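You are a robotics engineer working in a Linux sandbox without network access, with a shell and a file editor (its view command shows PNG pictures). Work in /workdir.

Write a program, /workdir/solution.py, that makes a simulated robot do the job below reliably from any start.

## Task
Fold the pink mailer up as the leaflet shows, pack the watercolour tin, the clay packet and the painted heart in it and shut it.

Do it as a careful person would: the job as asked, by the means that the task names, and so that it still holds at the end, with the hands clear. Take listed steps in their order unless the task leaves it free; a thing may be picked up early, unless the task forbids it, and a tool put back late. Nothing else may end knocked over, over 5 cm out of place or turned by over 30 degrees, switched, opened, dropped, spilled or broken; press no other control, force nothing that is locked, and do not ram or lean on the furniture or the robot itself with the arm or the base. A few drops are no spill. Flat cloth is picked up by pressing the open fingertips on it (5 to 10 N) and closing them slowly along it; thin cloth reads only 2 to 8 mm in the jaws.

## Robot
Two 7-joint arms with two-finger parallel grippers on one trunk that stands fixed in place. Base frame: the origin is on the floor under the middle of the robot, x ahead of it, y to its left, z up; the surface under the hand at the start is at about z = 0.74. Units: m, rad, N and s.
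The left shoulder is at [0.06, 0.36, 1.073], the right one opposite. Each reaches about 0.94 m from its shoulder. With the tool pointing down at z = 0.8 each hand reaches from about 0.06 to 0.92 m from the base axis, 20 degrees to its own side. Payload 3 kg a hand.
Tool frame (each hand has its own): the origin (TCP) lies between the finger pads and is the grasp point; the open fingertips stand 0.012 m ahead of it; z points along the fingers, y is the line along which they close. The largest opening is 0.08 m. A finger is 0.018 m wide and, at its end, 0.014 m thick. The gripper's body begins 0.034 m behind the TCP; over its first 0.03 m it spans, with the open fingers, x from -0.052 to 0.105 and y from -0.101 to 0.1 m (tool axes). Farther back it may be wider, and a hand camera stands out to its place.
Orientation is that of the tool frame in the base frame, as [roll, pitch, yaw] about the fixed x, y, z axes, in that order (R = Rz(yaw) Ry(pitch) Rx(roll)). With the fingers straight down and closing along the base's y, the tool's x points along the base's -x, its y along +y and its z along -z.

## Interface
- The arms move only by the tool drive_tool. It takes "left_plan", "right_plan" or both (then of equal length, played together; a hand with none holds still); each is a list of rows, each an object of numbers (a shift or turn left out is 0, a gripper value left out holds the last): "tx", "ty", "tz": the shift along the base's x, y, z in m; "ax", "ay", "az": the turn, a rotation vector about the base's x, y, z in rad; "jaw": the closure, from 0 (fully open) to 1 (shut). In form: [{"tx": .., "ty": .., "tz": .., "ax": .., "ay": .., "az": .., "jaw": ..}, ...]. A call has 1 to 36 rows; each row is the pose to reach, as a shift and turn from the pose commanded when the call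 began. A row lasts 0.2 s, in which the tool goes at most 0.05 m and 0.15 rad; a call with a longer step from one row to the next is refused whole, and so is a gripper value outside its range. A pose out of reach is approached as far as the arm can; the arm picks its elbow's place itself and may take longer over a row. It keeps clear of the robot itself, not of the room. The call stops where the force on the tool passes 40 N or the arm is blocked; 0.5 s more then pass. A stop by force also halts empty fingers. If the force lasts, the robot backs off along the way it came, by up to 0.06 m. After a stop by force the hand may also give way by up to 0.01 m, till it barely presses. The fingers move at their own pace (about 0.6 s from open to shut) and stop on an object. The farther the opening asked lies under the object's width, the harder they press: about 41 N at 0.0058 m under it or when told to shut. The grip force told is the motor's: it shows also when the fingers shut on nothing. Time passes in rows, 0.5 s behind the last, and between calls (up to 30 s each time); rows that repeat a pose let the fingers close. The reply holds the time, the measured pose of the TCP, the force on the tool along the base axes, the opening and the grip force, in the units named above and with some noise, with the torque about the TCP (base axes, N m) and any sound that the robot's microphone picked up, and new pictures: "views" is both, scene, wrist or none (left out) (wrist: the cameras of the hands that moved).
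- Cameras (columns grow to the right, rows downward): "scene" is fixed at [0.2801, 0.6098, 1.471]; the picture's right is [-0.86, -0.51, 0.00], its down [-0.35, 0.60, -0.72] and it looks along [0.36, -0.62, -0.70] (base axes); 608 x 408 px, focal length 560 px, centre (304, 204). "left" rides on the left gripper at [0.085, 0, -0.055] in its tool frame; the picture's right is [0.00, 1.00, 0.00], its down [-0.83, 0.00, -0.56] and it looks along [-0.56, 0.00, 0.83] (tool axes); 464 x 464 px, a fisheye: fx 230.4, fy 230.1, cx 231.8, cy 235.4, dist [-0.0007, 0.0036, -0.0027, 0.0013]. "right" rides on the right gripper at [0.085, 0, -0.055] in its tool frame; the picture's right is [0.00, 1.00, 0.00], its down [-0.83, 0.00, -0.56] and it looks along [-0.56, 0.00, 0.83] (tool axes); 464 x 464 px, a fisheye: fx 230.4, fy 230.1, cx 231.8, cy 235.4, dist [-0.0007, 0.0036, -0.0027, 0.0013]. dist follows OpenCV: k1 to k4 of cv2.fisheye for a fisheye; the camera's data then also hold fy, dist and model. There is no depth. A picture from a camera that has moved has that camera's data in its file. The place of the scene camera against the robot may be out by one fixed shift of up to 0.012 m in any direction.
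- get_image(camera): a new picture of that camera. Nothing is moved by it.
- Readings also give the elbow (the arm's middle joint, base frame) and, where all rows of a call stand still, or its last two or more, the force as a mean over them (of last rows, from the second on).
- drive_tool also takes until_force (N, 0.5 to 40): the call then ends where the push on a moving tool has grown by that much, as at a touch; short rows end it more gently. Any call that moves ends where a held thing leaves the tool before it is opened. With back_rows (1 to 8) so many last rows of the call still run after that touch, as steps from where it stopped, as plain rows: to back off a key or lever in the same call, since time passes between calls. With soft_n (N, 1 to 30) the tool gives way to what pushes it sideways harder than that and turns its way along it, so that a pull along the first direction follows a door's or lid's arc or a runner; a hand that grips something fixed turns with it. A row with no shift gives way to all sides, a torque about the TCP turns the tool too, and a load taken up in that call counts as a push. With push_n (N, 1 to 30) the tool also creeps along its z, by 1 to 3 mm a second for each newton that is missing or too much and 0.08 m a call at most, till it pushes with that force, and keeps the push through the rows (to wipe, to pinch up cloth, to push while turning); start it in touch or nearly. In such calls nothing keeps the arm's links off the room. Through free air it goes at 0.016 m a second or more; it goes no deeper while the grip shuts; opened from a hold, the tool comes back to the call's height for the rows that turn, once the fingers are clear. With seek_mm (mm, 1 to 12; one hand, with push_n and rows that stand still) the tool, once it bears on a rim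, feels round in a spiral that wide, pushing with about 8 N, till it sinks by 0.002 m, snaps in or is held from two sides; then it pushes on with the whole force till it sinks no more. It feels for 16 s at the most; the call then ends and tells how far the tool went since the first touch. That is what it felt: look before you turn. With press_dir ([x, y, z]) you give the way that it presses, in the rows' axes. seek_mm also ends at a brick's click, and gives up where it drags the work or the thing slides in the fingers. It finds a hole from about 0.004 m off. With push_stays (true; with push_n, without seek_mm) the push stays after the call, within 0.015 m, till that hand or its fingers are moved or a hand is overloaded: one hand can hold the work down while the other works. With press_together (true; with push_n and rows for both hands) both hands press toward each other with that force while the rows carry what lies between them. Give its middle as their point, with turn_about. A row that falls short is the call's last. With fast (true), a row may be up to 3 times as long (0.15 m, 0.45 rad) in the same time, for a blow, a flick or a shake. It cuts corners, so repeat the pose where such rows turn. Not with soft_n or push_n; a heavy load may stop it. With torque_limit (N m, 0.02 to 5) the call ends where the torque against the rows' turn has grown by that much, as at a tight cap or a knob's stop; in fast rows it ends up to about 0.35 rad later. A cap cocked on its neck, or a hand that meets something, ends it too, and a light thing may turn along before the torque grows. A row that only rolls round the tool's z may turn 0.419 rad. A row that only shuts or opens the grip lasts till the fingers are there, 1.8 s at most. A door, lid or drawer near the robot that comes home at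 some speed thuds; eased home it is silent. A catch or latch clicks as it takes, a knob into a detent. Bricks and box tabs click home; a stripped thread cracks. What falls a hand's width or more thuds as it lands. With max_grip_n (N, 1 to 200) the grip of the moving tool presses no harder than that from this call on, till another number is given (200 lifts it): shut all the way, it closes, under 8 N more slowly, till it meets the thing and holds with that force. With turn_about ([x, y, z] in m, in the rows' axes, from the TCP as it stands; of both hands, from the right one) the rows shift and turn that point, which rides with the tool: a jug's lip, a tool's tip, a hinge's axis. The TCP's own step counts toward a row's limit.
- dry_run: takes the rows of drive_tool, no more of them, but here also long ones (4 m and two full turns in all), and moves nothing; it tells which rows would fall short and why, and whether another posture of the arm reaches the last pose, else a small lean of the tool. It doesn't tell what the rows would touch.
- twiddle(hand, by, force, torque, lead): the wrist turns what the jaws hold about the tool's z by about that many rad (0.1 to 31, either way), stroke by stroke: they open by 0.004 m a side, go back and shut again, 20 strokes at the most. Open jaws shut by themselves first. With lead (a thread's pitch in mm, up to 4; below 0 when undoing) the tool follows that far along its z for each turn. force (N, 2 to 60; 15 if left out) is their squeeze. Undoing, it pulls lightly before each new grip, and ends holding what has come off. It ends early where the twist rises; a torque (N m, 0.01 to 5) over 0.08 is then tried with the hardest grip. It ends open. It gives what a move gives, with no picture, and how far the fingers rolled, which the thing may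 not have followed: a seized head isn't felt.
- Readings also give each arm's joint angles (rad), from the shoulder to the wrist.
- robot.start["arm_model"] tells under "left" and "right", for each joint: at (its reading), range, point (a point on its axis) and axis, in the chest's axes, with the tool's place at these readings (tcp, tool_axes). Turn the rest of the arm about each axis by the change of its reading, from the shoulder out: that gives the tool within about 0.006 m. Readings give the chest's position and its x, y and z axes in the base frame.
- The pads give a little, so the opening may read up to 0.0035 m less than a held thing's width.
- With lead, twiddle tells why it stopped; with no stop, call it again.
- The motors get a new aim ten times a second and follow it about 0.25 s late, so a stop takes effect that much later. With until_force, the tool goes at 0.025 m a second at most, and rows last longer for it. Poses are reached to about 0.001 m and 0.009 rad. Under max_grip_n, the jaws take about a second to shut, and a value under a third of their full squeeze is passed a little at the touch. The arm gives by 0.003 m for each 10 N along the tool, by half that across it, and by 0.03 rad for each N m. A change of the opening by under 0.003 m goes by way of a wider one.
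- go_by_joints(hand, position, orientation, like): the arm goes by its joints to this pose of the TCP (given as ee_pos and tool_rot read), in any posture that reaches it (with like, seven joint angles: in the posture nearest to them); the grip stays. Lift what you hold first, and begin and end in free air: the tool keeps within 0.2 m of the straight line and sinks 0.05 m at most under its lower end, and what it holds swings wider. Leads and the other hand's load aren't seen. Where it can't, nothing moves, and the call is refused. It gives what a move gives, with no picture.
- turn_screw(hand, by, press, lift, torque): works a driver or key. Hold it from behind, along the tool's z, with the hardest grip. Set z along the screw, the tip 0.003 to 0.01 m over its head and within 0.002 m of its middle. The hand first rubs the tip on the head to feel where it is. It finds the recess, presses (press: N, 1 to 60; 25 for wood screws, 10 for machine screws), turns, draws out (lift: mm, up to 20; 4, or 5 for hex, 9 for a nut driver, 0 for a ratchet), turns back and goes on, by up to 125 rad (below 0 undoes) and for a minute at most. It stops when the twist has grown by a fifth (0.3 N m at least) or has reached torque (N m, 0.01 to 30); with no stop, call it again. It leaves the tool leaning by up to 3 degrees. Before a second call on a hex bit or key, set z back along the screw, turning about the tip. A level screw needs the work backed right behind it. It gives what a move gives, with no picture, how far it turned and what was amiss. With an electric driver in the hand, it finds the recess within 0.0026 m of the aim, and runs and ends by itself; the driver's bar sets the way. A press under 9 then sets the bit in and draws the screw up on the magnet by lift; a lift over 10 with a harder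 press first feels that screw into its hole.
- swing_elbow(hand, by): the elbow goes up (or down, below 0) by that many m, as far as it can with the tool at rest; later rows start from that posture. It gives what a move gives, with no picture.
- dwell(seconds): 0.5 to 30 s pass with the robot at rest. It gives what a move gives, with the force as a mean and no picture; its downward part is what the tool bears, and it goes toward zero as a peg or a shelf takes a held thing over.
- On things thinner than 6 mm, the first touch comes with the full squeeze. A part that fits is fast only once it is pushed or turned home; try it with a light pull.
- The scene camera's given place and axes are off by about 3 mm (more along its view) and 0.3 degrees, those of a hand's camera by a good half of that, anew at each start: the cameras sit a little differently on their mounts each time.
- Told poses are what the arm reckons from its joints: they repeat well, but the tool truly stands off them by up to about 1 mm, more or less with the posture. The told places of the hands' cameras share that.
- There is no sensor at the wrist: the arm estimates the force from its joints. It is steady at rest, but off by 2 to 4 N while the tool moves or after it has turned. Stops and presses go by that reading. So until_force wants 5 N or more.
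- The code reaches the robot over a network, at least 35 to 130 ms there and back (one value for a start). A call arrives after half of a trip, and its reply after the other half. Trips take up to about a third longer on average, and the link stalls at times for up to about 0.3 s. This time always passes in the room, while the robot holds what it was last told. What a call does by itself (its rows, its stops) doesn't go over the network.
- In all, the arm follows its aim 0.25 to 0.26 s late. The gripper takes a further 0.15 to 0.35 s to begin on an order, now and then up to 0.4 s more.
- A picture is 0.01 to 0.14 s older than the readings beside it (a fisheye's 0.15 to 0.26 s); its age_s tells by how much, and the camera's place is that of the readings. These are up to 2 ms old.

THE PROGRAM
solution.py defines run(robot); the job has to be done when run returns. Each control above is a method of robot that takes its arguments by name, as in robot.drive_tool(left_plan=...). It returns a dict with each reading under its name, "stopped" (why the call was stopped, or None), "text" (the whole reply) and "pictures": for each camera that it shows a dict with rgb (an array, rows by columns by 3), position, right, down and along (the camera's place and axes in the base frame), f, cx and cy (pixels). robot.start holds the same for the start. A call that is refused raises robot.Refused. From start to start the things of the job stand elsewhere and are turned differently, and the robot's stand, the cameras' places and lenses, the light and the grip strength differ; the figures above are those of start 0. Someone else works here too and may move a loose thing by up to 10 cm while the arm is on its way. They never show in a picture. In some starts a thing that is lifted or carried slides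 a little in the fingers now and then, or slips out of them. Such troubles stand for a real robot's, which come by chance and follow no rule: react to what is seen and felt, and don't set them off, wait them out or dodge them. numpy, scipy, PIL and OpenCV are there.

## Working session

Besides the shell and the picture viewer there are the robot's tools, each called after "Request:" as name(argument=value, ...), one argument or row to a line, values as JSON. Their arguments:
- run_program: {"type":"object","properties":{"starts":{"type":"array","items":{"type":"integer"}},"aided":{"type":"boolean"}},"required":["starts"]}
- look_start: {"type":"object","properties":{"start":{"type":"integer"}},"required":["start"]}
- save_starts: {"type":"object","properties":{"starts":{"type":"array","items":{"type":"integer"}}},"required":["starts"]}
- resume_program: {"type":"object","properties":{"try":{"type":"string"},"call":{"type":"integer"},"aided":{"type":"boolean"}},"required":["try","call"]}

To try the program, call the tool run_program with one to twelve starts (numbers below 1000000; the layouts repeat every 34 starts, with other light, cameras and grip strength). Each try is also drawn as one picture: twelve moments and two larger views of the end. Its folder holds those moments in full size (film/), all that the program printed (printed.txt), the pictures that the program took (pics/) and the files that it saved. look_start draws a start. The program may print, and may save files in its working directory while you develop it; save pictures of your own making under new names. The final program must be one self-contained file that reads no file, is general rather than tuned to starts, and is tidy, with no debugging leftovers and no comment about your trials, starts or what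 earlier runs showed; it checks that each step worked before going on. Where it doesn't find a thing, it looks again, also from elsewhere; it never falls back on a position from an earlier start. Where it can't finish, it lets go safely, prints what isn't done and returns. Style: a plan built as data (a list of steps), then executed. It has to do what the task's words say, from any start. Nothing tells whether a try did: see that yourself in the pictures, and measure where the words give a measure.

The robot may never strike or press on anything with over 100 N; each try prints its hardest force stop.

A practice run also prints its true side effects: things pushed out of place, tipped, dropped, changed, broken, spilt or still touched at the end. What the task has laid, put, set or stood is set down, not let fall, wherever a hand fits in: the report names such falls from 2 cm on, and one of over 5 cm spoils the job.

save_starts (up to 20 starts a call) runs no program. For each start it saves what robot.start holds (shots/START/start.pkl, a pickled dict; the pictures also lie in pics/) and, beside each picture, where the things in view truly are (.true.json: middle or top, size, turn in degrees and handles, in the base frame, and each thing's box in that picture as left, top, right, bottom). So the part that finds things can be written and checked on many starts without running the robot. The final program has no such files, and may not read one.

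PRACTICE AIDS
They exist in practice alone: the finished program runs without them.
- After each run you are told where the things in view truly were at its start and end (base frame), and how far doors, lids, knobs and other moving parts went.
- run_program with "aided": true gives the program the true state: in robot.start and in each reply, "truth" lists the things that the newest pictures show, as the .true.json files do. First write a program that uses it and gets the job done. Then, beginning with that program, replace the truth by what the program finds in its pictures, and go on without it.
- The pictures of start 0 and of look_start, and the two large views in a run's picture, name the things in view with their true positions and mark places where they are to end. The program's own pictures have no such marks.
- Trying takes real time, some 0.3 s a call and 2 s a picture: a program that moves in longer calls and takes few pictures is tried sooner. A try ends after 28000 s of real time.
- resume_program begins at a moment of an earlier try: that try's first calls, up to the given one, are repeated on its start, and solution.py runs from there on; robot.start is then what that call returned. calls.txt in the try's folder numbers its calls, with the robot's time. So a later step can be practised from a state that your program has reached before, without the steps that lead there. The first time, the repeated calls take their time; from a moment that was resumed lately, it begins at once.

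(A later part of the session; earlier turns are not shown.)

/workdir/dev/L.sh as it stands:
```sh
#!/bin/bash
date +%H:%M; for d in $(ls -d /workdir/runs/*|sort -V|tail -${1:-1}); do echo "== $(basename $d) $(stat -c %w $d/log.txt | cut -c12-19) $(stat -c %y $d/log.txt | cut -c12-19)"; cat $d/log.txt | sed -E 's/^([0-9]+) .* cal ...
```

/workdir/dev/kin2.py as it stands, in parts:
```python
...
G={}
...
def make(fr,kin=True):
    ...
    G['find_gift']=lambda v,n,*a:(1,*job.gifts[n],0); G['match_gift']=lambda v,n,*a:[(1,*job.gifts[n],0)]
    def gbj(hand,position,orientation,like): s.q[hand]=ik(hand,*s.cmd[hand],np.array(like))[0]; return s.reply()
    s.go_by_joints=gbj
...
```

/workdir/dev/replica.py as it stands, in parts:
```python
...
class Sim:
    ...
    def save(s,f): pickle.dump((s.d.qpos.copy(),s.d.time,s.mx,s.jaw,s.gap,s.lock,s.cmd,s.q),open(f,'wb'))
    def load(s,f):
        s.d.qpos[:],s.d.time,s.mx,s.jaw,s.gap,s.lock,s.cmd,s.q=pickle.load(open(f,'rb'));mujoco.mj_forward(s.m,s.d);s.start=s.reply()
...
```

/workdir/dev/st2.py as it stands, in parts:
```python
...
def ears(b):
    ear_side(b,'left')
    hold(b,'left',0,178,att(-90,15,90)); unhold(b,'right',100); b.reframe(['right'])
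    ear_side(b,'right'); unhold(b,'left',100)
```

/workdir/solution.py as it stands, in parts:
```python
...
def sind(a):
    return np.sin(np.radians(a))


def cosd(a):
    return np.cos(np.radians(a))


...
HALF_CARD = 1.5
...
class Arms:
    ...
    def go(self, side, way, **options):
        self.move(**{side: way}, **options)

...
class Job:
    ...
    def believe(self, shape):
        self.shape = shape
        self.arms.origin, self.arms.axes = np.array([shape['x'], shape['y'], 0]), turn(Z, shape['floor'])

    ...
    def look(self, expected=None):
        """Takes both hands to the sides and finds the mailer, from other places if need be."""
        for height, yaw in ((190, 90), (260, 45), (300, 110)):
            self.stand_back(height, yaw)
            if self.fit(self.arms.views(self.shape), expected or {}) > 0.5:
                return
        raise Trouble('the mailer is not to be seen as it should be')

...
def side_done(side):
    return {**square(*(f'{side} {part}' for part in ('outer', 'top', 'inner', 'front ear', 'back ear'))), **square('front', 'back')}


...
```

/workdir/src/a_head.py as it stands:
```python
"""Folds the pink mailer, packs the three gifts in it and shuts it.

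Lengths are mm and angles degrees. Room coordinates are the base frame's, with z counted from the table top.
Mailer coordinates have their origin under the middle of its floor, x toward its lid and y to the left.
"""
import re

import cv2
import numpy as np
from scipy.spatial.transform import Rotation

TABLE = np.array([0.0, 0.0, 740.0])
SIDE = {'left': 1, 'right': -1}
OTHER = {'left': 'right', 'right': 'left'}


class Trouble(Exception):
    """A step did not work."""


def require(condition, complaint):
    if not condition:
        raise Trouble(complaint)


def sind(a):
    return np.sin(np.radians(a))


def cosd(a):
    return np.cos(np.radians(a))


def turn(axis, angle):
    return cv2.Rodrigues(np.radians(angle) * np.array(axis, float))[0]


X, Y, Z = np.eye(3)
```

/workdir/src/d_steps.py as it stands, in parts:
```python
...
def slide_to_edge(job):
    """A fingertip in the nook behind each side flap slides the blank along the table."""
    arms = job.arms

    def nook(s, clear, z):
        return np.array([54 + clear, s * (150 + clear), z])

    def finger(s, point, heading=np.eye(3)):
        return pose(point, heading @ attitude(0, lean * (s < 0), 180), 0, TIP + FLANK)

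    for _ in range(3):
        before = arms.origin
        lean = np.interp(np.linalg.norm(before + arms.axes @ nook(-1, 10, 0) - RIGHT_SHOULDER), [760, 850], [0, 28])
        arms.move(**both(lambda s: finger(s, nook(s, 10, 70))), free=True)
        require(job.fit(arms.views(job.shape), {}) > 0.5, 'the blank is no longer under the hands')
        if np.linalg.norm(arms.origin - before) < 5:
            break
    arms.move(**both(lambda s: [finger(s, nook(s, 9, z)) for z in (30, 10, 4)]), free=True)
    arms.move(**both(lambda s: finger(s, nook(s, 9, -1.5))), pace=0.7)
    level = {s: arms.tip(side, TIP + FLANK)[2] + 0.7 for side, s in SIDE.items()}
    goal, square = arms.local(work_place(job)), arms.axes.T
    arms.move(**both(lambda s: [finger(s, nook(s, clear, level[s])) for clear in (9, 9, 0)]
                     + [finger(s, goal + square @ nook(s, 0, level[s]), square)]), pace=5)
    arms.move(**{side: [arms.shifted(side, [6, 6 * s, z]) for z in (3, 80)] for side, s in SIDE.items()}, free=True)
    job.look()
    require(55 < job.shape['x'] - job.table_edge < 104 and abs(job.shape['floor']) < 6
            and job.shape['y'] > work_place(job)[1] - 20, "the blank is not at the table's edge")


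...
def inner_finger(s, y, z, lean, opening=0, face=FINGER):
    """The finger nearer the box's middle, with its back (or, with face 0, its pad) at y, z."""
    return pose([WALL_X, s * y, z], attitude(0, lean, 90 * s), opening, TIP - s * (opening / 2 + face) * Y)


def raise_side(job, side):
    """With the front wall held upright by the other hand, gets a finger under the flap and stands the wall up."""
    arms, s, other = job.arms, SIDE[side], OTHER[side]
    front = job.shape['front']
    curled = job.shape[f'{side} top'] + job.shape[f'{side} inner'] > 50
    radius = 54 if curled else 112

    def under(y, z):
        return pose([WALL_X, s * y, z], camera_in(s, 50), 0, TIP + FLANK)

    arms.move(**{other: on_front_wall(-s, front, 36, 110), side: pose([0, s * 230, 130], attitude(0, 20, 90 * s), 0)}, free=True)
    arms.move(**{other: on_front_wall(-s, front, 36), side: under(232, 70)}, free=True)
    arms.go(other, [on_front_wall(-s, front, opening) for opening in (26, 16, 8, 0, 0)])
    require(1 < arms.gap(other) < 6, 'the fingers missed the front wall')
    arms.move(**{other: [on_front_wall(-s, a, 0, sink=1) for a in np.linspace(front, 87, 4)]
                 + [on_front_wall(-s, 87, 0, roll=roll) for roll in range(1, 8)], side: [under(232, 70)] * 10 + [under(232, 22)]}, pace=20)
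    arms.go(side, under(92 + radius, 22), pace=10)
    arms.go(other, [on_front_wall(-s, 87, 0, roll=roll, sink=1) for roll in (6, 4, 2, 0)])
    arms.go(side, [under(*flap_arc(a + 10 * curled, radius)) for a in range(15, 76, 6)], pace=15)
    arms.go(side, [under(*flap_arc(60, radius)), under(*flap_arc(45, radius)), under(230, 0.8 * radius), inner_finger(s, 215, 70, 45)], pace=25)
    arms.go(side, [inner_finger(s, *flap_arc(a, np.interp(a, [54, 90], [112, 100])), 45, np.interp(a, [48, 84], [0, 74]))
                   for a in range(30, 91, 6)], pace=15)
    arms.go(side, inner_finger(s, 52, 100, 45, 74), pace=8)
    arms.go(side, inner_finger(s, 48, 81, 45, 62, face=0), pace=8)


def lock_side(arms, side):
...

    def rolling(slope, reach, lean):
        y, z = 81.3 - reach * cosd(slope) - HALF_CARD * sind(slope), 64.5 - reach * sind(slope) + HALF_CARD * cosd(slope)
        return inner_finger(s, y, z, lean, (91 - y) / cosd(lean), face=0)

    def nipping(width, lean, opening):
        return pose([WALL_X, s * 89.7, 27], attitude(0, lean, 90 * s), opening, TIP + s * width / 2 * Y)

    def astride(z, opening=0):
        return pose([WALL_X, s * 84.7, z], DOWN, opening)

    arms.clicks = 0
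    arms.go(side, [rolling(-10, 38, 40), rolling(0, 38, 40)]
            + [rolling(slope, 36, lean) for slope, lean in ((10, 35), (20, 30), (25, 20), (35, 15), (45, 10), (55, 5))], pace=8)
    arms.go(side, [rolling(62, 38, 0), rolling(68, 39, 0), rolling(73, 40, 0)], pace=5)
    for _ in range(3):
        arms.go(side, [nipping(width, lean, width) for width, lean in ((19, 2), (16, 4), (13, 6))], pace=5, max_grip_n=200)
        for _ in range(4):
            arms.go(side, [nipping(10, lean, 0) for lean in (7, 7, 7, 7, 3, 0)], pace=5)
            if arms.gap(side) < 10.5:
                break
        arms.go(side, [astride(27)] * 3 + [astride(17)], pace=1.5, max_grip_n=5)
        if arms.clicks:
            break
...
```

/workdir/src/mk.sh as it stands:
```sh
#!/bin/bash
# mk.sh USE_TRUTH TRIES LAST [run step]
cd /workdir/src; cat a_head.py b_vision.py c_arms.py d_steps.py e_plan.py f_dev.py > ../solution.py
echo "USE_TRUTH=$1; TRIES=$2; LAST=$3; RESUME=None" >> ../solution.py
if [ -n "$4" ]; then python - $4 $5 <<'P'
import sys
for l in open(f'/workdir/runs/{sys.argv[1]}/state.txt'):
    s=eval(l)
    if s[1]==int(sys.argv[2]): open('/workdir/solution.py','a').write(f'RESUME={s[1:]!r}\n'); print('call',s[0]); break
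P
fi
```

Request:
resume_program(
  try="043_start124",
  call=146,
  aided=true,
)

```text
start 124: the program ran to its end; ended at 538 s after 124 calls; force stops 1, the hardest at 49 N; side effects: none; picture: runs/045_start124/film.png
truly, at the start (base frame, m): pink mailer middle [0.523, 0.32, 0.741], turned -81.0 degrees; watercolour tin middle [0.64, -0.05, 0.754], turned -80.0 degrees; pink mailer inside top [0.527, 0.321, 0.743], turned -81.0 degrees; clay packet middle [0.556, -0.059, 0.754], turned -89.0 degrees; painted heart middle [0.471, -0.068, 0.754], turned -74.0 degrees; pink mailer left front ear middle [0.423, 0.414, 0.741], turned to -0.0 degrees (shut 90.0, open 0.0); pink mailer left outer wall middle [0.504, 0.438, 0.741], turned to -0.0 degrees (shut 90.0, open 0.0); pink mailer left wall top middle [0.498, 0.473, 0.741], turned to 0.0 degrees (shut 90.0, open 0.0); pink mailer front wall middle [0.439, 0.306, 0.741], turned to 0.0 degrees (shut 90.0, open 0.0); pink mailer left inner wall middle [0.493, 0.507, 0.741], turned to 0.0 degrees (shut 90.0, open 0.0); pink mailer left back ear middle [0.589, 0.441, 0.741], turned to 0.0 degrees (shut 90.0, open 0.0); gift board middle [0.556, -0.059, 0.743], turned -84.0 degrees; pink mailer back wall middle [0.608, 0.334, 0.741], turned to -0.0 degrees (shut 90.0, open 0.0); pink mailer right front ear middle [0.458, 0.199, 0.741], turned to -0.0 degrees (shut 90.0, open 0.0); pink mailer right outer wall middle [0.543, 0.202, 0.741], turned to -0.0 degrees (shut 90.0, open 0.0); pink mailer left lid wing middle [0.675, 0.446, 0.741], turned to 0.0 degrees (shut 90.0, open 0.0)
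truly, at the end (base frame, m): pink mailer middle [0.45, 0.555, 0.741], turned -82.0 degrees; watercolour tin middle [0.64, -0.05, 0.754], turned -80.0 degrees; pink mailer inside top [0.454, 0.556, 0.743], turned -82.0 degrees; clay packet middle [0.556, -0.059, 0.754], turned -89.0 degrees; painted heart middle [0.471, -0.068, 0.754], turned -74.0 degrees; pink mailer right inner wall middle [0.468, 0.436, 0.809], turned to 91.2 degrees (shut 90.0, open 0.0); pink mailer right lid wing middle [0.544, 0.468, 0.854], turned to 0.0 degrees (shut 90.0, open 0.0); pink mailer tuck flap middle [0.546, 0.569, 0.932], turned to 1.4 degrees (shut 90.0, open 0.0); pink mailer right wall top middle [0.471, 0.417, 0.784], turned to 0.9 degrees (shut 90.0, open 0.0); pink mailer right front ear middle [0.429, 0.46, 0.775], turned to 75.9 degrees (shut 90.0, open 0.0); pink mailer right outer wall middle [0.467, 0.444, 0.762], turned to 40.0 degrees (shut 90.0, open 0.0); pink mailer right back ear middle [0.502, 0.47, 0.776], turned to 74.0 degrees (shut 90.0, open 0.0); pink mailer lid middle [0.529, 0.567, 0.854], turned to 0.9 degrees (shut 90.0, open 0.0); pink mailer left lid wing middle [0.515, 0.666, 0.854], turned to 0.1 degrees (shut 90.0, open 0.0); pink mailer front wall middle [0.393, 0.547, 0.772], turned to 81.9 degrees (shut 90.0, open 0.0); pink mailer back wall middle [0.511, 0.564, 0.772], turned to 76.7 degrees (shut 90.0, open 0.0)
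truly, parts that move: pink mailer left front ear turns from 90 (shut) to 0 (open) degrees: -0 at the start, -0 to 75.3 on the way, 74.6 at the end; pink mailer left outer wall turns from 90 (shut) to 0 (open) degrees: -0 at the start, -0 to 6.3 on the way, 0.7 at the end; pink mailer left wall top turns from 90 (shut) to 0 (open) degrees: 0 at the start, -0.3 to 1 on the way, 0.9 at the end; pink mailer front wall turns from 90 (shut) to 0 (open) degrees: 0 at the start, 0 to 87.2 on the way, 81.9 at the end; pink mailer left inner wall turns from 90 (shut) to 0 (open) degrees: 0 at the start, 0 to 1 on the way, 0.9 at the end; pink mailer left back ear turns from 90 (shut) to 0 (open) degrees: 0 at the start, 0 to 73.1 on the way, 72.4 at the end; pink mailer back wall turns from 90 (shut) to 0 (open) degrees: -0 at the start, -0 to 88.8 on the way, 76.7 at the end; pink mailer right front ear turns from 90 (shut) to 0 (open) degrees: -0 at the start, -0 to 109 on the way, 75.9 at the end
```

```bash
cd /workdir && dev/L.sh 1 | cut -c1-1500
```

```text
03:11
== 045_start124 03:02:15 03:10:58
 fit q=0.94 1s x=500.8(-1.4) y=365.5(-0.3) floor=-0.4(+0.1) front=83 back=71 RFE=78 RBE=70 RO=24 RT=66/61 RI=-4/3
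[7 c5] !! 17 release_front_wall 905 ['stopped in row 2 (right hand): the held thing left the tool; the commanded pose is now the measured one'] PRINT 34 the tabs did not click home MOVED 36 pink mailer [-10. 66. 1.] RI=8 RT=79 RO=4 RBE=74 RFE=75 back=88 front=82 x=492 y=432 fit q=0.84 1s x=489.8(-2.2) y=431.5(-0.3) floor=-0.3(-0.3) front=83 back=77 RFE=78 RBE=71 RO=40 RT=70/61 RI=5/3 !! 59 release_front_wall 905 ['stopped in row 3 (right hand): the held thing left the tool; the commanded pose is now the measured one'] !! 63 lock_side 863 ['right hand out of reach, approached as far as the arm can: row 9 (row 9: the arm is stretched; short by 0.002 m and 0.087 rad)'] PRINT 63 a pose was out of reach MOVED 65 pink mailer [-26. 54. 8.] RI=7 RT=92 RO=18 RBE=73 RFE=75 back=88 front=83 LBE=72 floor=7 x=466 y=487 tipped=5 fit q=0.98 1s x=466.6(-2.2) y=488.7(-0.6) floor=6.3(-0.1) front=83 back=77 RFE=79 RBE=72 RO=28 RT=61/62 RI=4/3 !! 90 lock_side 863 ['right hand out of reach, approached as far as the arm can: row 5 (row 5: the arm is stretched; short by 0.003 m and 0.087 rad)'] PRINT 90 a pose was out of reach MOVED 92 pink mailer [-7. 28. 0.] RI=152 RT=-35 RO=48 RFE=109 RBE=107 lid=5 front=83 back=88 LBE=72 LFE=75 floor=7 x=461 y=517 fit q=0.88 1s x=459.4(-2.1) y=517.6(+0.1) floor=7.0(+0.0) front=83 back=77 RFE=80 RBE=65 RO=70/42 RT=63/-4 RI=3/91 !! 117 lock_side 863 ['right hand out of reach, approached as far as the arm can: row 1 (row 1: the arm is stretched; short by 0.007 m a
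```

```bash
cd /workdir && awk '$1>=6 && $1<=34' runs/045*/q.txt | sed 's/ Q .*//; s/t=[0-9.]* //' | tr -s ' '
```

```text
6 raise_side:832 [432.7 424.5 122. ] F[3 2 0] g35.8 | [499.9 131. 141.1] F[2 0 0] g0.0
7 raise_side:833 [440.3 426.6 57.2] F[2 0 2] g35.8 | [490.7 118.6 70.8] F[ 6 3 -1] g0.0
8 raise_side:834 [440.7 426.3 56.7] F[4 1 0] g2.8 | [490.2 118.9 71.1] F[ 4 2 -2] g0.0
9 raise_side:836 [444.2 433.2 63.2] F[ 3 0 -1] g2.8 | [490.2 119.5 23.8] F[ 5 2 -1] g0.0
10 raise_side:838 [444.4 433.1 63.1] F[3 1 0] g2.8 | [491.3 204.8 23.1] F[ 5 2 -3] g0.0
11 raise_side:839 [444.4 425.9 57.1] F[3 1 2] g2.8 | [491. 205. 23.3] F[ 5 2 -2] g0.0
12 raise_side:840 [444.6 426.8 57.1] F[4 2 2] g2.8 | [491.1 258.3 54.8] F[ 4 1 -4] g0.0
13 raise_side:841 [444.4 426.5 57.1] F[3 0 2] g2.8 | [490.4 132.9 68.5] F[1 0 0] g0.0
14 raise_side:842 [444.4 426.4 57. ] F[3 0 2] g2.8 | [491.3 233. 72.5] F[2 0 1] g73.9
15 raise_side:844 [444.4 426.4 57. ] F[3 0 2] g2.8 | [491.5 269.3 72.7] F[ 2 -1 1] g73.9
16 raise_side:845 [444.2 427.9 57.2] F[2 4 1] g2.8 | [493.5 284.3 71.4] F[ 2 -8 7] g63.8
17 release_front_wall:905 [444.6 425.4 56.7] F[3 0 0] g19.9 | [489.9 288. 66.2] F[3 0 0] g61.0
18 release_front_wall:905 [434. 426.4 121.5] F[ 3 1 -1] g35.8 | [490.2 287.9 66.2] F[1 0 0] g61.9
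19 fold_side:897 [612. 419.5 203.2] F[3 0 0] g80.1 | [490.1 287.9 66.2] F[ 2 -1 0] g61.9
20 fold_side:898 [508.8 420.4 215.6] F[3 2 0] g80.1 | [490.2 287.8 66.2] F[2 1 0] g61.9
21 lock_side:863 [508.7 420.2 215.6] F[ 2 1 -1] g80.1 | [492.5 288.7 47.2] F[0 0 1] g31.6
22 lock_side:865 [508.7 420.3 215.6] F[ 1 1 -2] g80.1 | [493.1 285.8 38.9] F[0 1 2] g22.7
23 lock_side:867 [508.8 420.3 215.6] F[ 2 1 -2] g80.1 | [492.4 280.2 39.8] F[1 0 0] g12.9
24 lock_side:869 [508.7 420.3 215.6] F[ 2 1 -1] g80.1 | [492.5 280.6 39.3] F[0 0 1] g8.4
25 lock_side:872 [508.7 420.2 215.7] F[ 2 0 -1] g80.1 | [492.5 280.7 31.6] F[-1 -2 4] g9.0
26 lock_side:875 [508.8 420.3 215.6] F[ 2 0 -1] g80.1 | [492.5 279.8 39.3] F[0 0 0] g9.0
27 lock_side:867 [508.8 420.3 215.6] F[ 2 1 -1] g80.1 | [492.5 280.3 39.6] F[ 0 -2 1] g13.2
28 lock_side:869 [508.7 420.3 215.6] F[ 2 1 -1] g80.1 | [493.2 279.7 39.3] F[-1 -2 1] g2.8
29 lock_side:872 [508.6 420.2 215.7] F[ 2 0 -1] g80.1 | [492.8 280.3 34.4] F[-1 -3 10] g3.1
30 lock_side:875 [508.8 420.3 215.6] F[ 2 0 -1] g80.1 | [492.4 279.5 38.7] F[ 0 -1 0] g3.1
31 lock_side:867 [508.8 420.2 215.6] F[1 0 0] g80.1 | [491.9 279.3 39.7] F[ 1 -2 1] g12.9
32 lock_side:869 [508.8 420.2 215.6] F[1 0 1] g80.1 | [492.9 279.8 38.8] F[-1 -1 2] g2.8
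33 lock_side:872 [508.6 420.1 215.7] F[2 1 1] g80.1 | [493.1 280.3 34.5] F[-1 -3 10] g3.1
34 lock_side:875 [508.8 420.3 215.6] F[2 1 1] g80.1 | [492.3 280. 38.9] F[-1 -1 0] g3.1
```

```bash
cd /workdir && python - <<'P'
p='src/d_steps.py'; s=open(p).read()
a="    arms.go(side, inner_finger(s, 52, 100, 45, 74), pace=8)\n"
assert a in s
s=s.replace(a,"    arms.go(side, [inner_finger(s, y, 98, 45, opening) for y, opening in ((84, 70), (78, 66), (72, 62), (65, 58), (52, 58))], pace=7)\n")
open(p,'w').write(s)
P
src/mk.sh 0 1 7 043_start124 7; cat >> solution.py <<'P'
ATTEMPTS=1
def PRE(job): job.look({n:job.shape[n] for n in side_done('right')})
P
```

```text
call 129
```

Request:
resume_program(
  try="043_start124",
  call=146,
  aided=true,
)

```text
start 124: the program ran to its end; ended at 349 s after 28 calls; force stops 1, the hardest at 44 N; side effects: none; picture: runs/046_start124/film.png
truly, at the start (base frame, m): pink mailer middle [0.523, 0.32, 0.741], turned -81.0 degrees; watercolour tin middle [0.64, -0.05, 0.754], turned -80.0 degrees; pink mailer inside top [0.527, 0.321, 0.743], turned -81.0 degrees; clay packet middle [0.556, -0.059, 0.754], turned -89.0 degrees; painted heart middle [0.471, -0.068, 0.754], turned -74.0 degrees; pink mailer left front ear middle [0.423, 0.414, 0.741], turned to -0.0 degrees (shut 90.0, open 0.0); pink mailer left outer wall middle [0.504, 0.438, 0.741], turned to -0.0 degrees (shut 90.0, open 0.0); pink mailer left wall top middle [0.498, 0.473, 0.741], turned to 0.0 degrees (shut 90.0, open 0.0); pink mailer front wall middle [0.439, 0.306, 0.741], turned to 0.0 degrees (shut 90.0, open 0.0); pink mailer left inner wall middle [0.493, 0.507, 0.741], turned to 0.0 degrees (shut 90.0, open 0.0);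 pink mailer left back ear middle [0.589, 0.441, 0.741], turned to 0.0 degrees (shut 90.0, open 0.0); gift board middle [0.556, -0.059, 0.743], turned -84.0 degrees; pink mailer back wall middle [0.608, 0.334, 0.741], turned to -0.0 degrees (shut 90.0, open 0.0); pink mailer right front ear middle [0.458, 0.199, 0.741], turned to -0.0 degrees (shut 90.0, open 0.0); pink mailer right outer wall middle [0.543, 0.202, 0.741], turned to -0.0 degrees (shut 90.0, open 0.0); pink mailer left lid wing middle [0.675, 0.446, 0.741], turned to 0.0 degrees (shut 90.0, open 0.0)
truly, at the end (base frame, m): pink mailer middle [0.496, 0.418, 0.741], turned -89.0 degrees; watercolour tin middle [0.64, -0.05, 0.754], turned -80.0 degrees; pink mailer inside top [0.5, 0.418, 0.743], turned -89.0 degrees; clay packet middle [0.556, -0.059, 0.754], turned -89.0 degrees; painted heart middle [0.471, -0.068, 0.754], turned -74.0 degrees; pink mailer right inner wall middle [0.499, 0.292, 0.82], turned to 3.1 degrees (shut 90.0, open 0.0); pink mailer right lid wing middle [0.576, 0.319, 0.855], turned to 0.0 degrees (shut 90.0, open 0.0); pink mailer tuck flap middle [0.589, 0.42, 0.933], turned to 1.3 degrees (shut 90.0, open 0.0); pink mailer right wall top middle [0.499, 0.283, 0.787], turned to 61.8 degrees (shut 90.0, open 0.0); pink mailer right front ear middle [0.463, 0.327, 0.774], turned to 77.4 degrees (shut 90.0, open 0.0); pink mailer right back ear middle [0.536, 0.327, 0.776], turned to 74.1 degrees (shut 90.0, open 0.0); pink mailer right outer wall middle [0.498, 0.306, 0.762], turned to 41.5 degrees (shut 90.0, open 0.0); pink mailer lid middle [0.573, 0.419, 0.855], turned to 0.9 degrees (shut 90.0, open 0.0); pink mailer left lid wing middle [0.571, 0.519, 0.855], turned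 to 0.1 degrees (shut 90.0, open 0.0); pink mailer front wall middle [0.438, 0.416, 0.772], turned to 82.7 degrees (shut 90.0, open 0.0); pink mailer back wall middle [0.557, 0.419, 0.772], turned to 77.8 degrees (shut 90.0, open 0.0)
truly, parts that move: pink mailer left front ear turns from 90 (shut) to 0 (open) degrees: -0 at the start, -0 to 75.2 on the way, 75.2 at the end; pink mailer left outer wall turns from 90 (shut) to 0 (open) degrees: -0 at the start, -0 to 5.7 on the way, 0.7 at the end; pink mailer left wall top turns from 90 (shut) to 0 (open) degrees: 0 at the start, 0 to 0.8 on the way, 0.8 at the end; pink mailer front wall turns from 90 (shut) to 0 (open) degrees: 0 at the start, 0 to 86.6 on the way, 82.7 at the end; pink mailer left inner wall turns from 90 (shut) to 0 (open) degrees: 0 at the start, 0 to 0.5 on the way, 0.5 at the end; pink mailer left back ear turns from 90 (shut) to 0 (open) degrees: 0 at the start, 0 to 73 on the way, 73 at the end; pink mailer back wall turns from 90 (shut) to 0 (open) degrees: -0 at the start, -0 to 89.6 on the way, 77.8 at the end; pink mailer right front ear turns from 90 (shut) to 0 (open) degrees: -0 at the start, -0 to 95.6 on the way, 77.4 at the end
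```

```bash
cd /workdir && dev/L.sh 1 | cut -c1-700;  awk '$1>=14 && $1<=17' runs/046*/q.txt | sed 's/ Q .*//; s/t=[0-9.]* //' | tr -s ' '
```

```text
03:14
== 046_start124 03:12:23 03:14:28
 fit q=0.95 1s x=500.8(-1.4) y=365.4(-0.4) floor=-0.5(+0.1) front=83 back=71 RFE=78 RBE=71 RO=24 RT=66/61 RI=-5/3
[7 c5] !! 21 lock_side 865 ['stopped in row 2 (right hand): the force on the tool passed its limit at 44 N (the readings are from after the stop); the commanded pose is now the measured one'] PRINT 21 stopped in row 2 (right hand): the force on the tool passed its limit at 44 N (the readings are from after the MOVED 23 pink mailer [-6. 41. 0.] RI=15 RT=95 RO=55 RFE=82 RBE=86 lid=2 front=84 back=89 floor=2 x=496 y=407 PRINT 28 fold and lock the right wallEND 348.5
14 raise_side:842 [444.7 425.8 57.6] F[3 0 3] g2.8 | [491.8 232.9 72.3] F[ 2 -1 0] g73.9
15 raise_side:844 [444.7 426. 57.6] F[3 0 3] g2.8 | [492.8 274.5 75.2] F[ 0 -2 -1] g58.0
16 raise_side:845 [444.8 426. 57.5] F[3 0 3] g2.8 | [491.8 286.7 67.1] F[ 1 -2 -1] g62.2
17 release_front_wall:905 [435.1 425.5 121.6] F[ 2 0 -1] g35.8 | [492.2 287.2 67.1] F[1 0 0] g61.9
```

```bash
cd /workdir && python - <<'P'
p='src/d_steps.py'; s=open(p).read()
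s=s.replace("    radius = 54 if curled else 112\n","    radius, height = (54, 88) if curled else (112, 99)\n")
s=s.replace("[54, 90], [112, 100])","[54, 90], [112, height])").replace("inner_finger(s, y, 98, 45, opening)","inner_finger(s, y, height, 45, opening)")
open(p,'w').write(s)
P
src/mk.sh 0 1 7 043_start124 7; cat >> solution.py <<'P'
ATTEMPTS=1
def PRE(job): job.look({n:job.shape[n] for n in side_done('right')})
P
```

```text
call 129
```

Request:
resume_program(
  try="043_start124",
  call=146,
  aided=true,
)

```text
start 124: the program ran to its end; ended at 349 s after 28 calls; force stops 1, the hardest at 44 N; side effects: none; picture: runs/047_start124/film.png
truly, at the start (base frame, m): pink mailer middle [0.523, 0.32, 0.741], turned -81.0 degrees; watercolour tin middle [0.64, -0.05, 0.754], turned -80.0 degrees; pink mailer inside top [0.527, 0.321, 0.743], turned -81.0 degrees; clay packet middle [0.556, -0.059, 0.754], turned -89.0 degrees; painted heart middle [0.471, -0.068, 0.754], turned -74.0 degrees; pink mailer left front ear middle [0.423, 0.414, 0.741], turned to -0.0 degrees (shut 90.0, open 0.0); pink mailer left outer wall middle [0.504, 0.438, 0.741], turned to -0.0 degrees (shut 90.0, open 0.0); pink mailer left wall top middle [0.498, 0.473, 0.741], turned to 0.0 degrees (shut 90.0, open 0.0); pink mailer front wall middle [0.439, 0.306, 0.741], turned to 0.0 degrees (shut 90.0, open 0.0); pink mailer left inner wall middle [0.493, 0.507, 0.741], turned to 0.0 degrees (shut 90.0, open 0.0); pink mailer left back ear middle [0.589, 0.441, 0.741], turned to 0.0 degrees (shut 90.0, open 0.0); gift board middle [0.556, -0.059, 0.743], turned -84.0 degrees; pink mailer back wall middle [0.608, 0.334, 0.741], turned to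 -0.0 degrees (shut 90.0, open 0.0); pink mailer right front ear middle [0.458, 0.199, 0.741], turned to -0.0 degrees (shut 90.0, open 0.0); pink mailer right outer wall middle [0.543, 0.202, 0.741], turned to -0.0 degrees (shut 90.0, open 0.0); pink mailer left lid wing middle [0.675, 0.446, 0.741], turned to 0.0 degrees (shut 90.0, open 0.0)
truly, at the end (base frame, m): pink mailer middle [0.495, 0.423, 0.741], turned -88.0 degrees; watercolour tin middle [0.64, -0.05, 0.754], turned -80.0 degrees; pink mailer inside top [0.499, 0.423, 0.743], turned -88.0 degrees; clay packet middle [0.556, -0.059, 0.754], turned -89.0 degrees; painted heart middle [0.471, -0.068, 0.754], turned -74.0 degrees; pink mailer right inner wall middle [0.499, 0.296, 0.819], turned to 3.1 degrees (shut 90.0, open 0.0); pink mailer right lid wing middle [0.576, 0.325, 0.855], turned to 0.0 degrees (shut 90.0, open 0.0); pink mailer tuck flap middle [0.587, 0.426, 0.933], turned to 1.3 degrees (shut 90.0, open 0.0); pink mailer right wall top middle [0.499, 0.288, 0.786], turned to 61.8 degrees (shut 90.0, open 0.0); pink mailer right front ear middle [0.462, 0.331, 0.774], turned to 76.3 degrees (shut 90.0, open 0.0); pink mailer right back ear middle [0.536, 0.333, 0.776], turned to 74.0 degrees (shut 90.0, open 0.0); pink mailer right outer wall middle [0.498, 0.311, 0.762], turned to 40.3 degrees (shut 90.0, open 0.0); pink mailer lid middle [0.572, 0.426, 0.855], turned to 0.9 degrees (shut 90.0, open 0.0); pink mailer left lid wing middle [0.569, 0.526, 0.855], turned to 0.1 degrees (shut 90.0, open 0.0); pink mailer front wall middle [0.436, 0.421, 0.772], turned to 82.2 degrees (shut 90.0, open 0.0); pink mailer back wall middle [0.555, 0.425, 0.772], turned to 77.8 degrees (shut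 90.0, open 0.0)
truly, parts that move: pink mailer left front ear turns from 90 (shut) to 0 (open) degrees: -0 at the start, -0 to 75.2 on the way, 75.2 at the end; pink mailer left outer wall turns from 90 (shut) to 0 (open) degrees: -0 at the start, -0 to 5.5 on the way, 0.7 at the end; pink mailer left wall top turns from 90 (shut) to 0 (open) degrees: 0 at the start, 0 to 0.9 on the way, 0.9 at the end; pink mailer front wall turns from 90 (shut) to 0 (open) degrees: 0 at the start, 0 to 86.8 on the way, 82.2 at the end; pink mailer left inner wall turns from 90 (shut) to 0 (open) degrees: 0 at the start, 0 to 0.5 on the way, 0.5 at the end; pink mailer left back ear turns from 90 (shut) to 0 (open) degrees: 0 at the start, 0 to 73 on the way, 73 at the end; pink mailer back wall turns from 90 (shut) to 0 (open) degrees: -0 at the start, -0 to 88.9 on the way, 77.8 at the end; pink mailer right front ear turns from 90 (shut) to 0 (open) degrees: -0 at the start, -0 to 88.6 on the way, 76.3 at the end
```

```bash
cd /workdir && dev/L.sh 1 | cut -c1-700
```

```text
03:17
== 047_start124 03:15:25 03:17:21
 fit q=0.95 1s x=500.8(-1.4) y=365.4(-0.4) floor=-0.5(+0.1) front=83 back=71 RFE=78 RBE=71 RO=24 RT=66/61 RI=-5/3
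[7 c5] !! 21 lock_side 865 ['stopped in row 2 (right hand): the force on the tool passed its limit at 44 N (the readings are from after the stop); the commanded pose is now the measured one'] PRINT 21 stopped in row 2 (right hand): the force on the tool passed its limit at 44 N (the readings are from after the MOVED 23 pink mailer [-7. 45. 0.] RI=14 RT=99 RO=46 RFE=85 RBE=84 lid=2 front=82 back=88 floor=3 x=495 y=411 PRINT 28 fold and lock the right wallEND 348.5
```

```bash
cd /workdir && awk '$1>=16 && $1<=21' runs/047*/q.txt | sed 's/ Q .*//; s/t=[0-9.]* //' | tr -s ' '; tail -1 runs/047*/calls.txt | cut -c1-80; python - <<'P'
import pickle,glob,numpy as np
from PIL import Image
r=pickle.load(open(sorted(glob.glob('runs/047_start124/v*.pkl'))[-1],'rb'))
sc=Image.open(sorted(glob.glob('runs/047_start124/pics/*scene.png'))[-1]).convert('RGB').resize((691,464))
Image.fromarray(np.hstack([np.asarray(r['pics']['right']['rgb'],np.uint8)[::-1,::-1],np.asarray(sc)])).save('pics/z.png')
P
```

```text
16 raise_side:845 [444.1 426.6 57.6] F[2 1 3] g2.8 | [491.2 286.5 67.4] F[ 1 -2 0] g62.4
17 release_front_wall:905 [434.3 426.2 121.6] F[2 0 0] g35.8 | [491.5 286.9 67.8] F[1 0 1] g62.2
18 fold_side:897 [611.3 418.5 203.9] F[3 1 1] g80.1 | [491.8 286.9 68. ] F[ 2 -1 1] g62.2
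19 fold_side:898 [509.2 421.1 215.7] F[ 3 2 -1] g80.1 | [491.8 287.1 67.9] F[2 0 1] g62.2
20 lock_side:863 [508.5 420.5 216. ] F[ 2 1 -2] g80.1 | [493.9 296.6 74.8] F[-1 0 37] g32.8
21 lock_side:865 [509.2 421.6 215.4] F[ 1 1 -2] g80.1 | [495.2 298.7 77.4] F[1 1 5] g25.8
174 348.5 s drive_tool
```

View /workdir/pics/z.png

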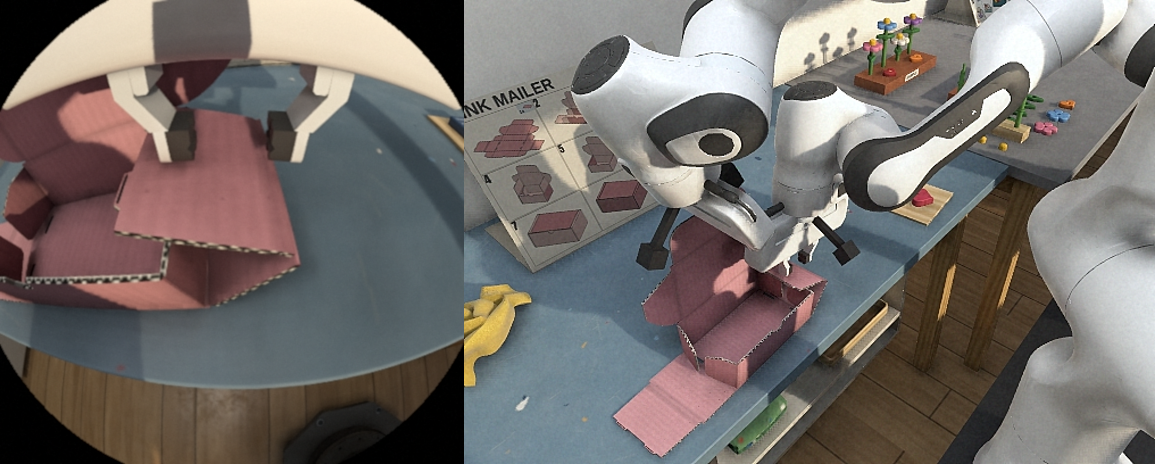

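```bash
cd /workdir && python - <<'P'
p='src/d_steps.py'; s=open(p).read()
s=s.replace("    curled = job.shape[f'{side} top'] + job.shape[f'{side} inner'] > 50\n","")
s=s.replace("def raise_side(job, side):","def raise_side(job, side, curled):")
s=s.replace("""    raise_side(job, side)
    if job.shape[f'{other} outer'] > 80:""","""    curled = job.shape[f'{side} top'] + job.shape[f'{side} inner'] > 50
    raise_side(job, side, curled)
    if curled or job.shape[f'{other} outer'] > 80:""")
open(p,'w').write(s)
P
src/mk.sh 0 1 7 043_start124 7; cat >> solution.py <<'P'
ATTEMPTS=1
def PRE(job): job.look({n:job.shape[n] for n in side_done('right')})
P
```

```text
call 129
```

Request:
resume_program(
  try="043_start124",
  call=146,
  aided=true,
)

```text
start 124: the program ran to its end; ended at 384 s after 46 calls; force stops 0; side effects: none; picture: runs/048_start124/film.png
truly, at the start (base frame, m): pink mailer middle [0.523, 0.32, 0.741], turned -81.0 degrees; watercolour tin middle [0.64, -0.05, 0.754], turned -80.0 degrees; pink mailer inside top [0.527, 0.321, 0.743], turned -81.0 degrees; clay packet middle [0.556, -0.059, 0.754], turned -89.0 degrees; painted heart middle [0.471, -0.068, 0.754], turned -74.0 degrees; pink mailer left front ear middle [0.423, 0.414, 0.741], turned to -0.0 degrees (shut 90.0, open 0.0); pink mailer left outer wall middle [0.504, 0.438, 0.741], turned to -0.0 degrees (shut 90.0, open 0.0); pink mailer left wall top middle [0.498, 0.473, 0.741], turned to 0.0 degrees (shut 90.0, open 0.0); pink mailer front wall middle [0.439, 0.306, 0.741], turned to 0.0 degrees (shut 90.0, open 0.0); pink mailer left inner wall middle [0.493, 0.507, 0.741], turned to 0.0 degrees (shut 90.0, open 0.0); pink mailer left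 back ear middle [0.589, 0.441, 0.741], turned to 0.0 degrees (shut 90.0, open 0.0); gift board middle [0.556, -0.059, 0.743], turned -84.0 degrees; pink mailer back wall middle [0.608, 0.334, 0.741], turned to -0.0 degrees (shut 90.0, open 0.0); pink mailer right front ear middle [0.458, 0.199, 0.741], turned to -0.0 degrees (shut 90.0, open 0.0); pink mailer right outer wall middle [0.543, 0.202, 0.741], turned to -0.0 degrees (shut 90.0, open 0.0); pink mailer left lid wing middle [0.675, 0.446, 0.741], turned to 0.0 degrees (shut 90.0, open 0.0)
truly, at the end (base frame, m): pink mailer middle [0.5, 0.357, 0.741], turned -91.0 degrees; watercolour tin middle [0.64, -0.05, 0.754], turned -80.0 degrees; pink mailer inside top [0.504, 0.357, 0.743], turned -91.0 degrees; clay packet middle [0.556, -0.059, 0.754], turned -89.0 degrees; painted heart middle [0.471, -0.068, 0.754], turned -74.0 degrees; pink mailer right inner wall middle [0.499, 0.259, 0.807], turned to 58.5 degrees (shut 90.0, open 0.0); pink mailer right lid wing middle [0.595, 0.256, 0.849], turned to 0.0 degrees (shut 90.0, open 0.0); pink mailer right wall top middle [0.498, 0.23, 0.794], turned to 51.0 degrees (shut 90.0, open 0.0); pink mailer right front ear middle [0.464, 0.269, 0.774], turned to 80.6 degrees (shut 90.0, open 0.0); pink mailer lid middle [0.596, 0.356, 0.849], turned to 0.0 degrees (shut 90.0, open 0.0); pink mailer left front ear middle [0.466, 0.449, 0.774], turned to 75.1 degrees (shut 90.0, open 0.0); pink mailer right back ear middle [0.542, 0.265, 0.778], turned to 74.0 degrees (shut 90.0, open 0.0); pink mailer tuck flap middle [0.625, 0.356, 0.924], turned to 1.2 degrees (shut 90.0, open 0.0); pink mailer right outer wall middle [0.498, 0.249, 0.766], turned to 50.6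 degrees (shut 90.0, open 0.0); pink mailer front wall middle [0.442, 0.358, 0.772], turned to 82.8 degrees (shut 90.0, open 0.0); pink mailer left lid wing middle [0.597, 0.456, 0.849], turned to 0.1 degrees (shut 90.0, open 0.0)
truly, parts that move: pink mailer left front ear turns from 90 (shut) to 0 (open) degrees: -0 at the start, -0 to 75.2 on the way, 75.1 at the end; pink mailer left outer wall turns from 90 (shut) to 0 (open) degrees: -0 at the start, -0 to 5.5 on the way, 0.4 at the end; pink mailer left wall top turns from 90 (shut) to 0 (open) degrees: 0 at the start, 0 to 0.8 on the way, 0.8 at the end; pink mailer front wall turns from 90 (shut) to 0 (open) degrees: 0 at the start, 0 to 86.7 on the way, 82.8 at the end; pink mailer left inner wall turns from 90 (shut) to 0 (open) degrees: 0 at the start, 0 to 0.5 on the way, 0.5 at the end; pink mailer left back ear turns from 90 (shut) to 0 (open) degrees: 0 at the start, 0 to 73 on the way, 72.9 at the end; pink mailer back wall turns from 90 (shut) to 0 (open) degrees: -0 at the start, -0 to 72 on the way, 68.6 at the end; pink mailer right front ear turns from 90 (shut) to 0 (open) degrees: -0 at the start, -0 to 89.4 on the way, 80.6 at the end
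```

```bash
cd /workdir && dev/L.sh 1 | cut -c1-700;  awk '$1>=16 && $1<=23' runs/048*/q.txt | sed 's/ Q .*//; s/t=[0-9.]* //' | tr -s ' '
```

```text
03:23
== 048_start124 03:18:46 03:23:18
 fit q=0.95 1s x=500.8(-1.4) y=365.4(-0.4) floor=-0.5(+0.1) front=83 back=71 RFE=78 RBE=71 RO=24 RT=66/61 RI=-5/3
[7 c5] PRINT 39 the tabs did not click home RI=109 RO=89 RT=40 LFE=75 RBE=89 front=87 back=69 LBE=73 RFE=89 x=500 y=362 PRINT 46 fold and lock the right wallEND 383.8
16 raise_side:844 [444.3 427. 57.6] F[2 1 3] g2.8 | [491.3 286.4 68.2] F[ 2 -3 0] g62.2
17 lock_side:862 [444. 425.5 57.6] F[ 2 -1 2] g2.8 | [490.9 289.8 49.9] F[-1 2 4] g31.6
18 lock_side:864 [443.9 425.8 57.6] F[2 0 2] g2.8 | [491.7 288.4 48.9] F[-1 -2 15] g25.2
19 lock_side:866 [444.1 424.5 57.7] F[ 2 -3 6] g2.8 | [490.8 285.4 49.8] F[ 2 10 10] g23.2
20 lock_side:868 [444.1 424.2 57.7] F[ 3 -4 3] g2.8 | [491.1 285.4 50.7] F[-1 2 15] g22.4
21 lock_side:868 [444.1 424.2 57.7] F[ 2 -4 3] g2.8 | [490.7 285.3 52.1] F[-4 0 17] g22.1
22 lock_side:868 [444.1 424.2 57.7] F[ 2 -4 2] g2.8 | [491.2 285.3 53.2] F[-4 -1 19] g21.8
23 lock_side:868 [444. 424.3 57.6] F[ 2 -4 2] g2.8 | [491.4 285.3 53.5] F[-4 -1 20] g21.8
```

```bash
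cd /workdir && python - <<'P'
def sub(s,a,b):
    assert s.count(a)==1,(s.count(a),a); return s.replace(a,b)
p='src/d_steps.py'; s=open(p).read()
s=sub(s,"""    curled = job.shape[f'{side} top'] + job.shape[f'{side} inner'] > 50
    raise_side(job, side, curled)
    if curled or job.shape""","""    raise_side(job, side)
    if job.shape""")
s=sub(s,"def raise_side(job, side, curled):",'''def rolling(s, slope, reach, lean):
    """One finger bends the inner wall down to a slope, `reach` from its crease; the other stays on the outer wall."""
    y, z = 81.3 - reach * cosd(slope) - HALF_CARD * sind(slope), 64.5 - reach * sind(slope) + HALF_CARD * cosd(slope)
    return inner_finger(s, y, z, lean, (91 - y) / cosd(lean), face=0)


def raise_side(job, side):''')
s=sub(s,"gets a finger under the flap and stands the wall up.","gets under the flap, stands it up and bends it over the ears.")
s=sub(s,"    radius, height = (54","    curled = job.shape[f'{side} top'] + job.shape[f'{side} inner'] > 50\n    radius, height = (54")
s=sub(s,"""    arms.go(side, inner_finger(s, 48, 81, 45, 62, face=0), pace=8)
""","""    arms.go(side, inner_finger(s, 48, 81, 45, 62, face=0), pace=8)
    arms.go(side, [rolling(s, *stage) for stage in ((-10, 38, 40), (0, 38, 40), (10, 36, 35), (20, 36, 30))], pace=8)
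""")
a=s.index("    def rolling(slope, reach, lean):"); b=s.index("    def nipping(")
s=s[:a]+s[b:]
a=s.index("    arms.go(side, [rolling(-10"); b=s.index("    for _ in range(3):\n        arms.go(side, [nipping")
s=s[:a]+"""    arms.go(side, [rolling(s, slope, 36, lean) for slope, lean in ((25, 20), (35, 15), (45, 10), (55, 5))], pace=8)
    arms.go(side, [rolling(s, slope, reach, 0) for slope, reach in ((62, 38), (68, 39), (73, 40))], pace=5)
"""+s[b:]
open(p,'w').write(s)
P
src/mk.sh 0 1 7 043_start124 7; cat >> solution.py <<'P'
ATTEMPTS=1
def PRE(job): job.look({n:job.shape[n] for n in side_done('right')})
P
```

```text
call 129
```

Request:
resume_program(
  try="043_start124",
  call=146,
)

```text
start 124: the program ran to its end; ended at 390 s after 50 calls; force stops 0; side effects: none; picture: runs/049_start124/film.png
truly, at the start (base frame, m): pink mailer middle [0.523, 0.32, 0.741], turned -81.0 degrees; watercolour tin middle [0.64, -0.05, 0.754], turned -80.0 degrees; pink mailer inside top [0.527, 0.321, 0.743], turned -81.0 degrees; clay packet middle [0.556, -0.059, 0.754], turned -89.0 degrees; painted heart middle [0.471, -0.068, 0.754], turned -74.0 degrees; pink mailer left front ear middle [0.423, 0.414, 0.741], turned to -0.0 degrees (shut 90.0, open 0.0); pink mailer left outer wall middle [0.504, 0.438, 0.741], turned to -0.0 degrees (shut 90.0, open 0.0); pink mailer left wall top middle [0.498, 0.473, 0.741], turned to 0.0 degrees (shut 90.0, open 0.0); pink mailer front wall middle [0.439, 0.306, 0.741], turned to 0.0 degrees (shut 90.0, open 0.0); pink mailer left inner wall middle [0.493, 0.507, 0.741], turned to 0.0 degrees (shut 90.0, open 0.0); pink mailer left back ear middle [0.589, 0.441, 0.741], turned to 0.0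 degrees (shut 90.0, open 0.0); gift board middle [0.556, -0.059, 0.743], turned -84.0 degrees; pink mailer back wall middle [0.608, 0.334, 0.741], turned to -0.0 degrees (shut 90.0, open 0.0); pink mailer right front ear middle [0.458, 0.199, 0.741], turned to -0.0 degrees (shut 90.0, open 0.0); pink mailer right outer wall middle [0.543, 0.202, 0.741], turned to -0.0 degrees (shut 90.0, open 0.0); pink mailer left lid wing middle [0.675, 0.446, 0.741], turned to 0.0 degrees (shut 90.0, open 0.0)
truly, at the end (base frame, m): pink mailer middle [0.498, 0.355, 0.741], turned -90.0 degrees; watercolour tin middle [0.64, -0.05, 0.754], turned -80.0 degrees; pink mailer inside top [0.502, 0.355, 0.743], turned -90.0 degrees; clay packet middle [0.556, -0.059, 0.754], turned -89.0 degrees; painted heart middle [0.471, -0.068, 0.754], turned -74.0 degrees; pink mailer right lid wing middle [0.582, 0.254, 0.852], turned to 0.0 degrees (shut 90.0, open 0.0); pink mailer right inner wall middle [0.498, 0.257, 0.808], turned to 58.4 degrees (shut 90.0, open 0.0); pink mailer tuck flap middle [0.594, 0.354, 0.932], turned to 1.1 degrees (shut 90.0, open 0.0); pink mailer lid middle [0.582, 0.354, 0.852], turned to 12.5 degrees (shut 90.0, open 0.0); pink mailer right front ear middle [0.463, 0.266, 0.774], turned to 80.7 degrees (shut 90.0, open 0.0); pink mailer right back ear middle [0.541, 0.263, 0.778], turned to 74.1 degrees (shut 90.0, open 0.0); pink mailer right outer wall middle [0.498, 0.246, 0.766], turned to 50.7 degrees (shut 90.0, open 0.0); pink mailer front wall middle [0.44, 0.355, 0.772], turned to 82.8 degrees (shut 90.0, open 0.0); pink mailer back wall middle [0.564, 0.354, 0.771], turned to 69.0 degrees (shut 90.0, open 0.0); pink mailer left lid wing middle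 [0.583, 0.454, 0.852], turned to 0.1 degrees (shut 90.0, open 0.0); pink mailer left front ear middle [0.464, 0.446, 0.774], turned to 74.8 degrees (shut 90.0, open 0.0)
truly, parts that move: pink mailer left front ear turns from 90 (shut) to 0 (open) degrees: -0 at the start, -0 to 75.2 on the way, 74.8 at the end; pink mailer left outer wall turns from 90 (shut) to 0 (open) degrees: -0 at the start, -0 to 5.8 on the way, 0.7 at the end; pink mailer left wall top turns from 90 (shut) to 0 (open) degrees: 0 at the start, 0 to 0.9 on the way, 0.9 at the end; pink mailer front wall turns from 90 (shut) to 0 (open) degrees: 0 at the start, 0 to 86.9 on the way, 82.8 at the end; pink mailer left inner wall turns from 90 (shut) to 0 (open) degrees: 0 at the start, 0 to 0.5 on the way, 0.5 at the end; pink mailer left back ear turns from 90 (shut) to 0 (open) degrees: 0 at the start, 0 to 73 on the way, 73 at the end; pink mailer back wall turns from 90 (shut) to 0 (open) degrees: -0 at the start, -0 to 72 on the way, 69 at the end; pink mailer right front ear turns from 90 (shut) to 0 (open) degrees: -0 at the start, -0 to 89.4 on the way, 80.7 at the end
```

```bash
cd /workdir && dev/L.sh 1 | cut -c1-700; cd dev; python - <<'P'
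s=open('kin2.py').read()
s=s.replace("    def gbj(","    G['ground_under']=lambda *a:6; G['box_contents']=lambda *a:{}; G['slide_in_hand']=lambda *a:0\n    def gbj(")
open('kin2.py','w').write(s)
P
timeout 550 python kin2.py "range(7,14)" 2>&1 | tail -9 | cut -c1-420
```

```text
03:27
== 049_start124 03:24:22 03:27:41
 fit q=0.95 1s x=500.6 y=365.5 floor=-0.4 front=83 back=71 RFE=79 RBE=71 RO=24 RT=66 RI=-5
[7 c5] !! 21 lock_side 866 ['stopped in row 5 (right hand): the held thing left the tool; the commanded pose is now the measured one'] PRINT 43 the tabs did not click home PRINT 50 fold and lock the right wallEND 390.3
(496, 200, 0) 257 
(496, 120, 0) 257 
(496, 335, 0, 640) 274 
(446, 290, 0, 500) 272 
(568, 120, 0, 650) 257 
(568, 270, 0, 650) 273 
(520, 140, 0, 700) 258 
(480, 120, 0, 650) 258 
```

```bash
cd /workdir && python - <<'P'
def sub(s,a,b):
    assert s.count(a)==1,(s.count(a),a); return s.replace(a,b)
p='src/d_steps.py'; s=open(p).read()
a=s.index("def rolling(s, slope"); b=s.index("def raise_side(")
s=s[:a]+s[b:]
s=sub(s,"    arms.go(side, [rolling(s, *stage) for stage in ((-10, 38, 40), (0, 38, 40), (10, 36, 35), (20, 36, 30))], pace=8)\n","")
s=sub(s,"    def nipping(","""    def rolling(slope, reach, lean):
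        y, z = 81.3 - reach * cosd(slope) - HALF_CARD * sind(slope), 64.5 - reach * sind(slope) + HALF_CARD * cosd(slope)
        return inner_finger(s, y, z, lean, (91 - y) / cosd(lean), face=0)

    def nipping(""")
a=s.index("    arms.go(side, [rolling(s, slope, 36"); b=s.index("    for _ in range(3):\n        arms.go(side, [nipping")
s=s[:a]+"""    arms.go(side, [rolling(-10, 38, 40), rolling(0, 38, 40)]
            + [rolling(slope, 36, lean) for slope, lean in ((10, 35), (20, 30), (25, 20), (35, 15), (45, 10), (55, 5))], pace=8)
    arms.go(side, [rolling(62, 38, 0), rolling(68, 39, 0), rolling(73, 40, 0)], pace=5)
"""+s[b:]
open(p,'w').write(s)
P
grep -n let_go runs/043_start124/q.txt | cut -c1-30; src/mk.sh 0 1 7 043_start124 7; cat >> solution.py <<'P'
ATTEMPTS=1
def PRE(job): job.believe({**job.shape,'x':500,'y':365}); job.look({n:job.shape[n] for n in side_done('right')})
P
```

```text
118:145 let_go:590 t=287.9 [43
119:146 let_go:590 t=291.4 [43
151:183 let_go:590 t=362.4 [50
152:184 let_go:590 t=366.3 [50
186:223 let_go:590 t=439.8 [47
187:224 let_go:590 t=443.7 [47
220:262 let_go:590 t=515.0 [44
221:263 let_go:590 t=519.0 [44
call 129
```

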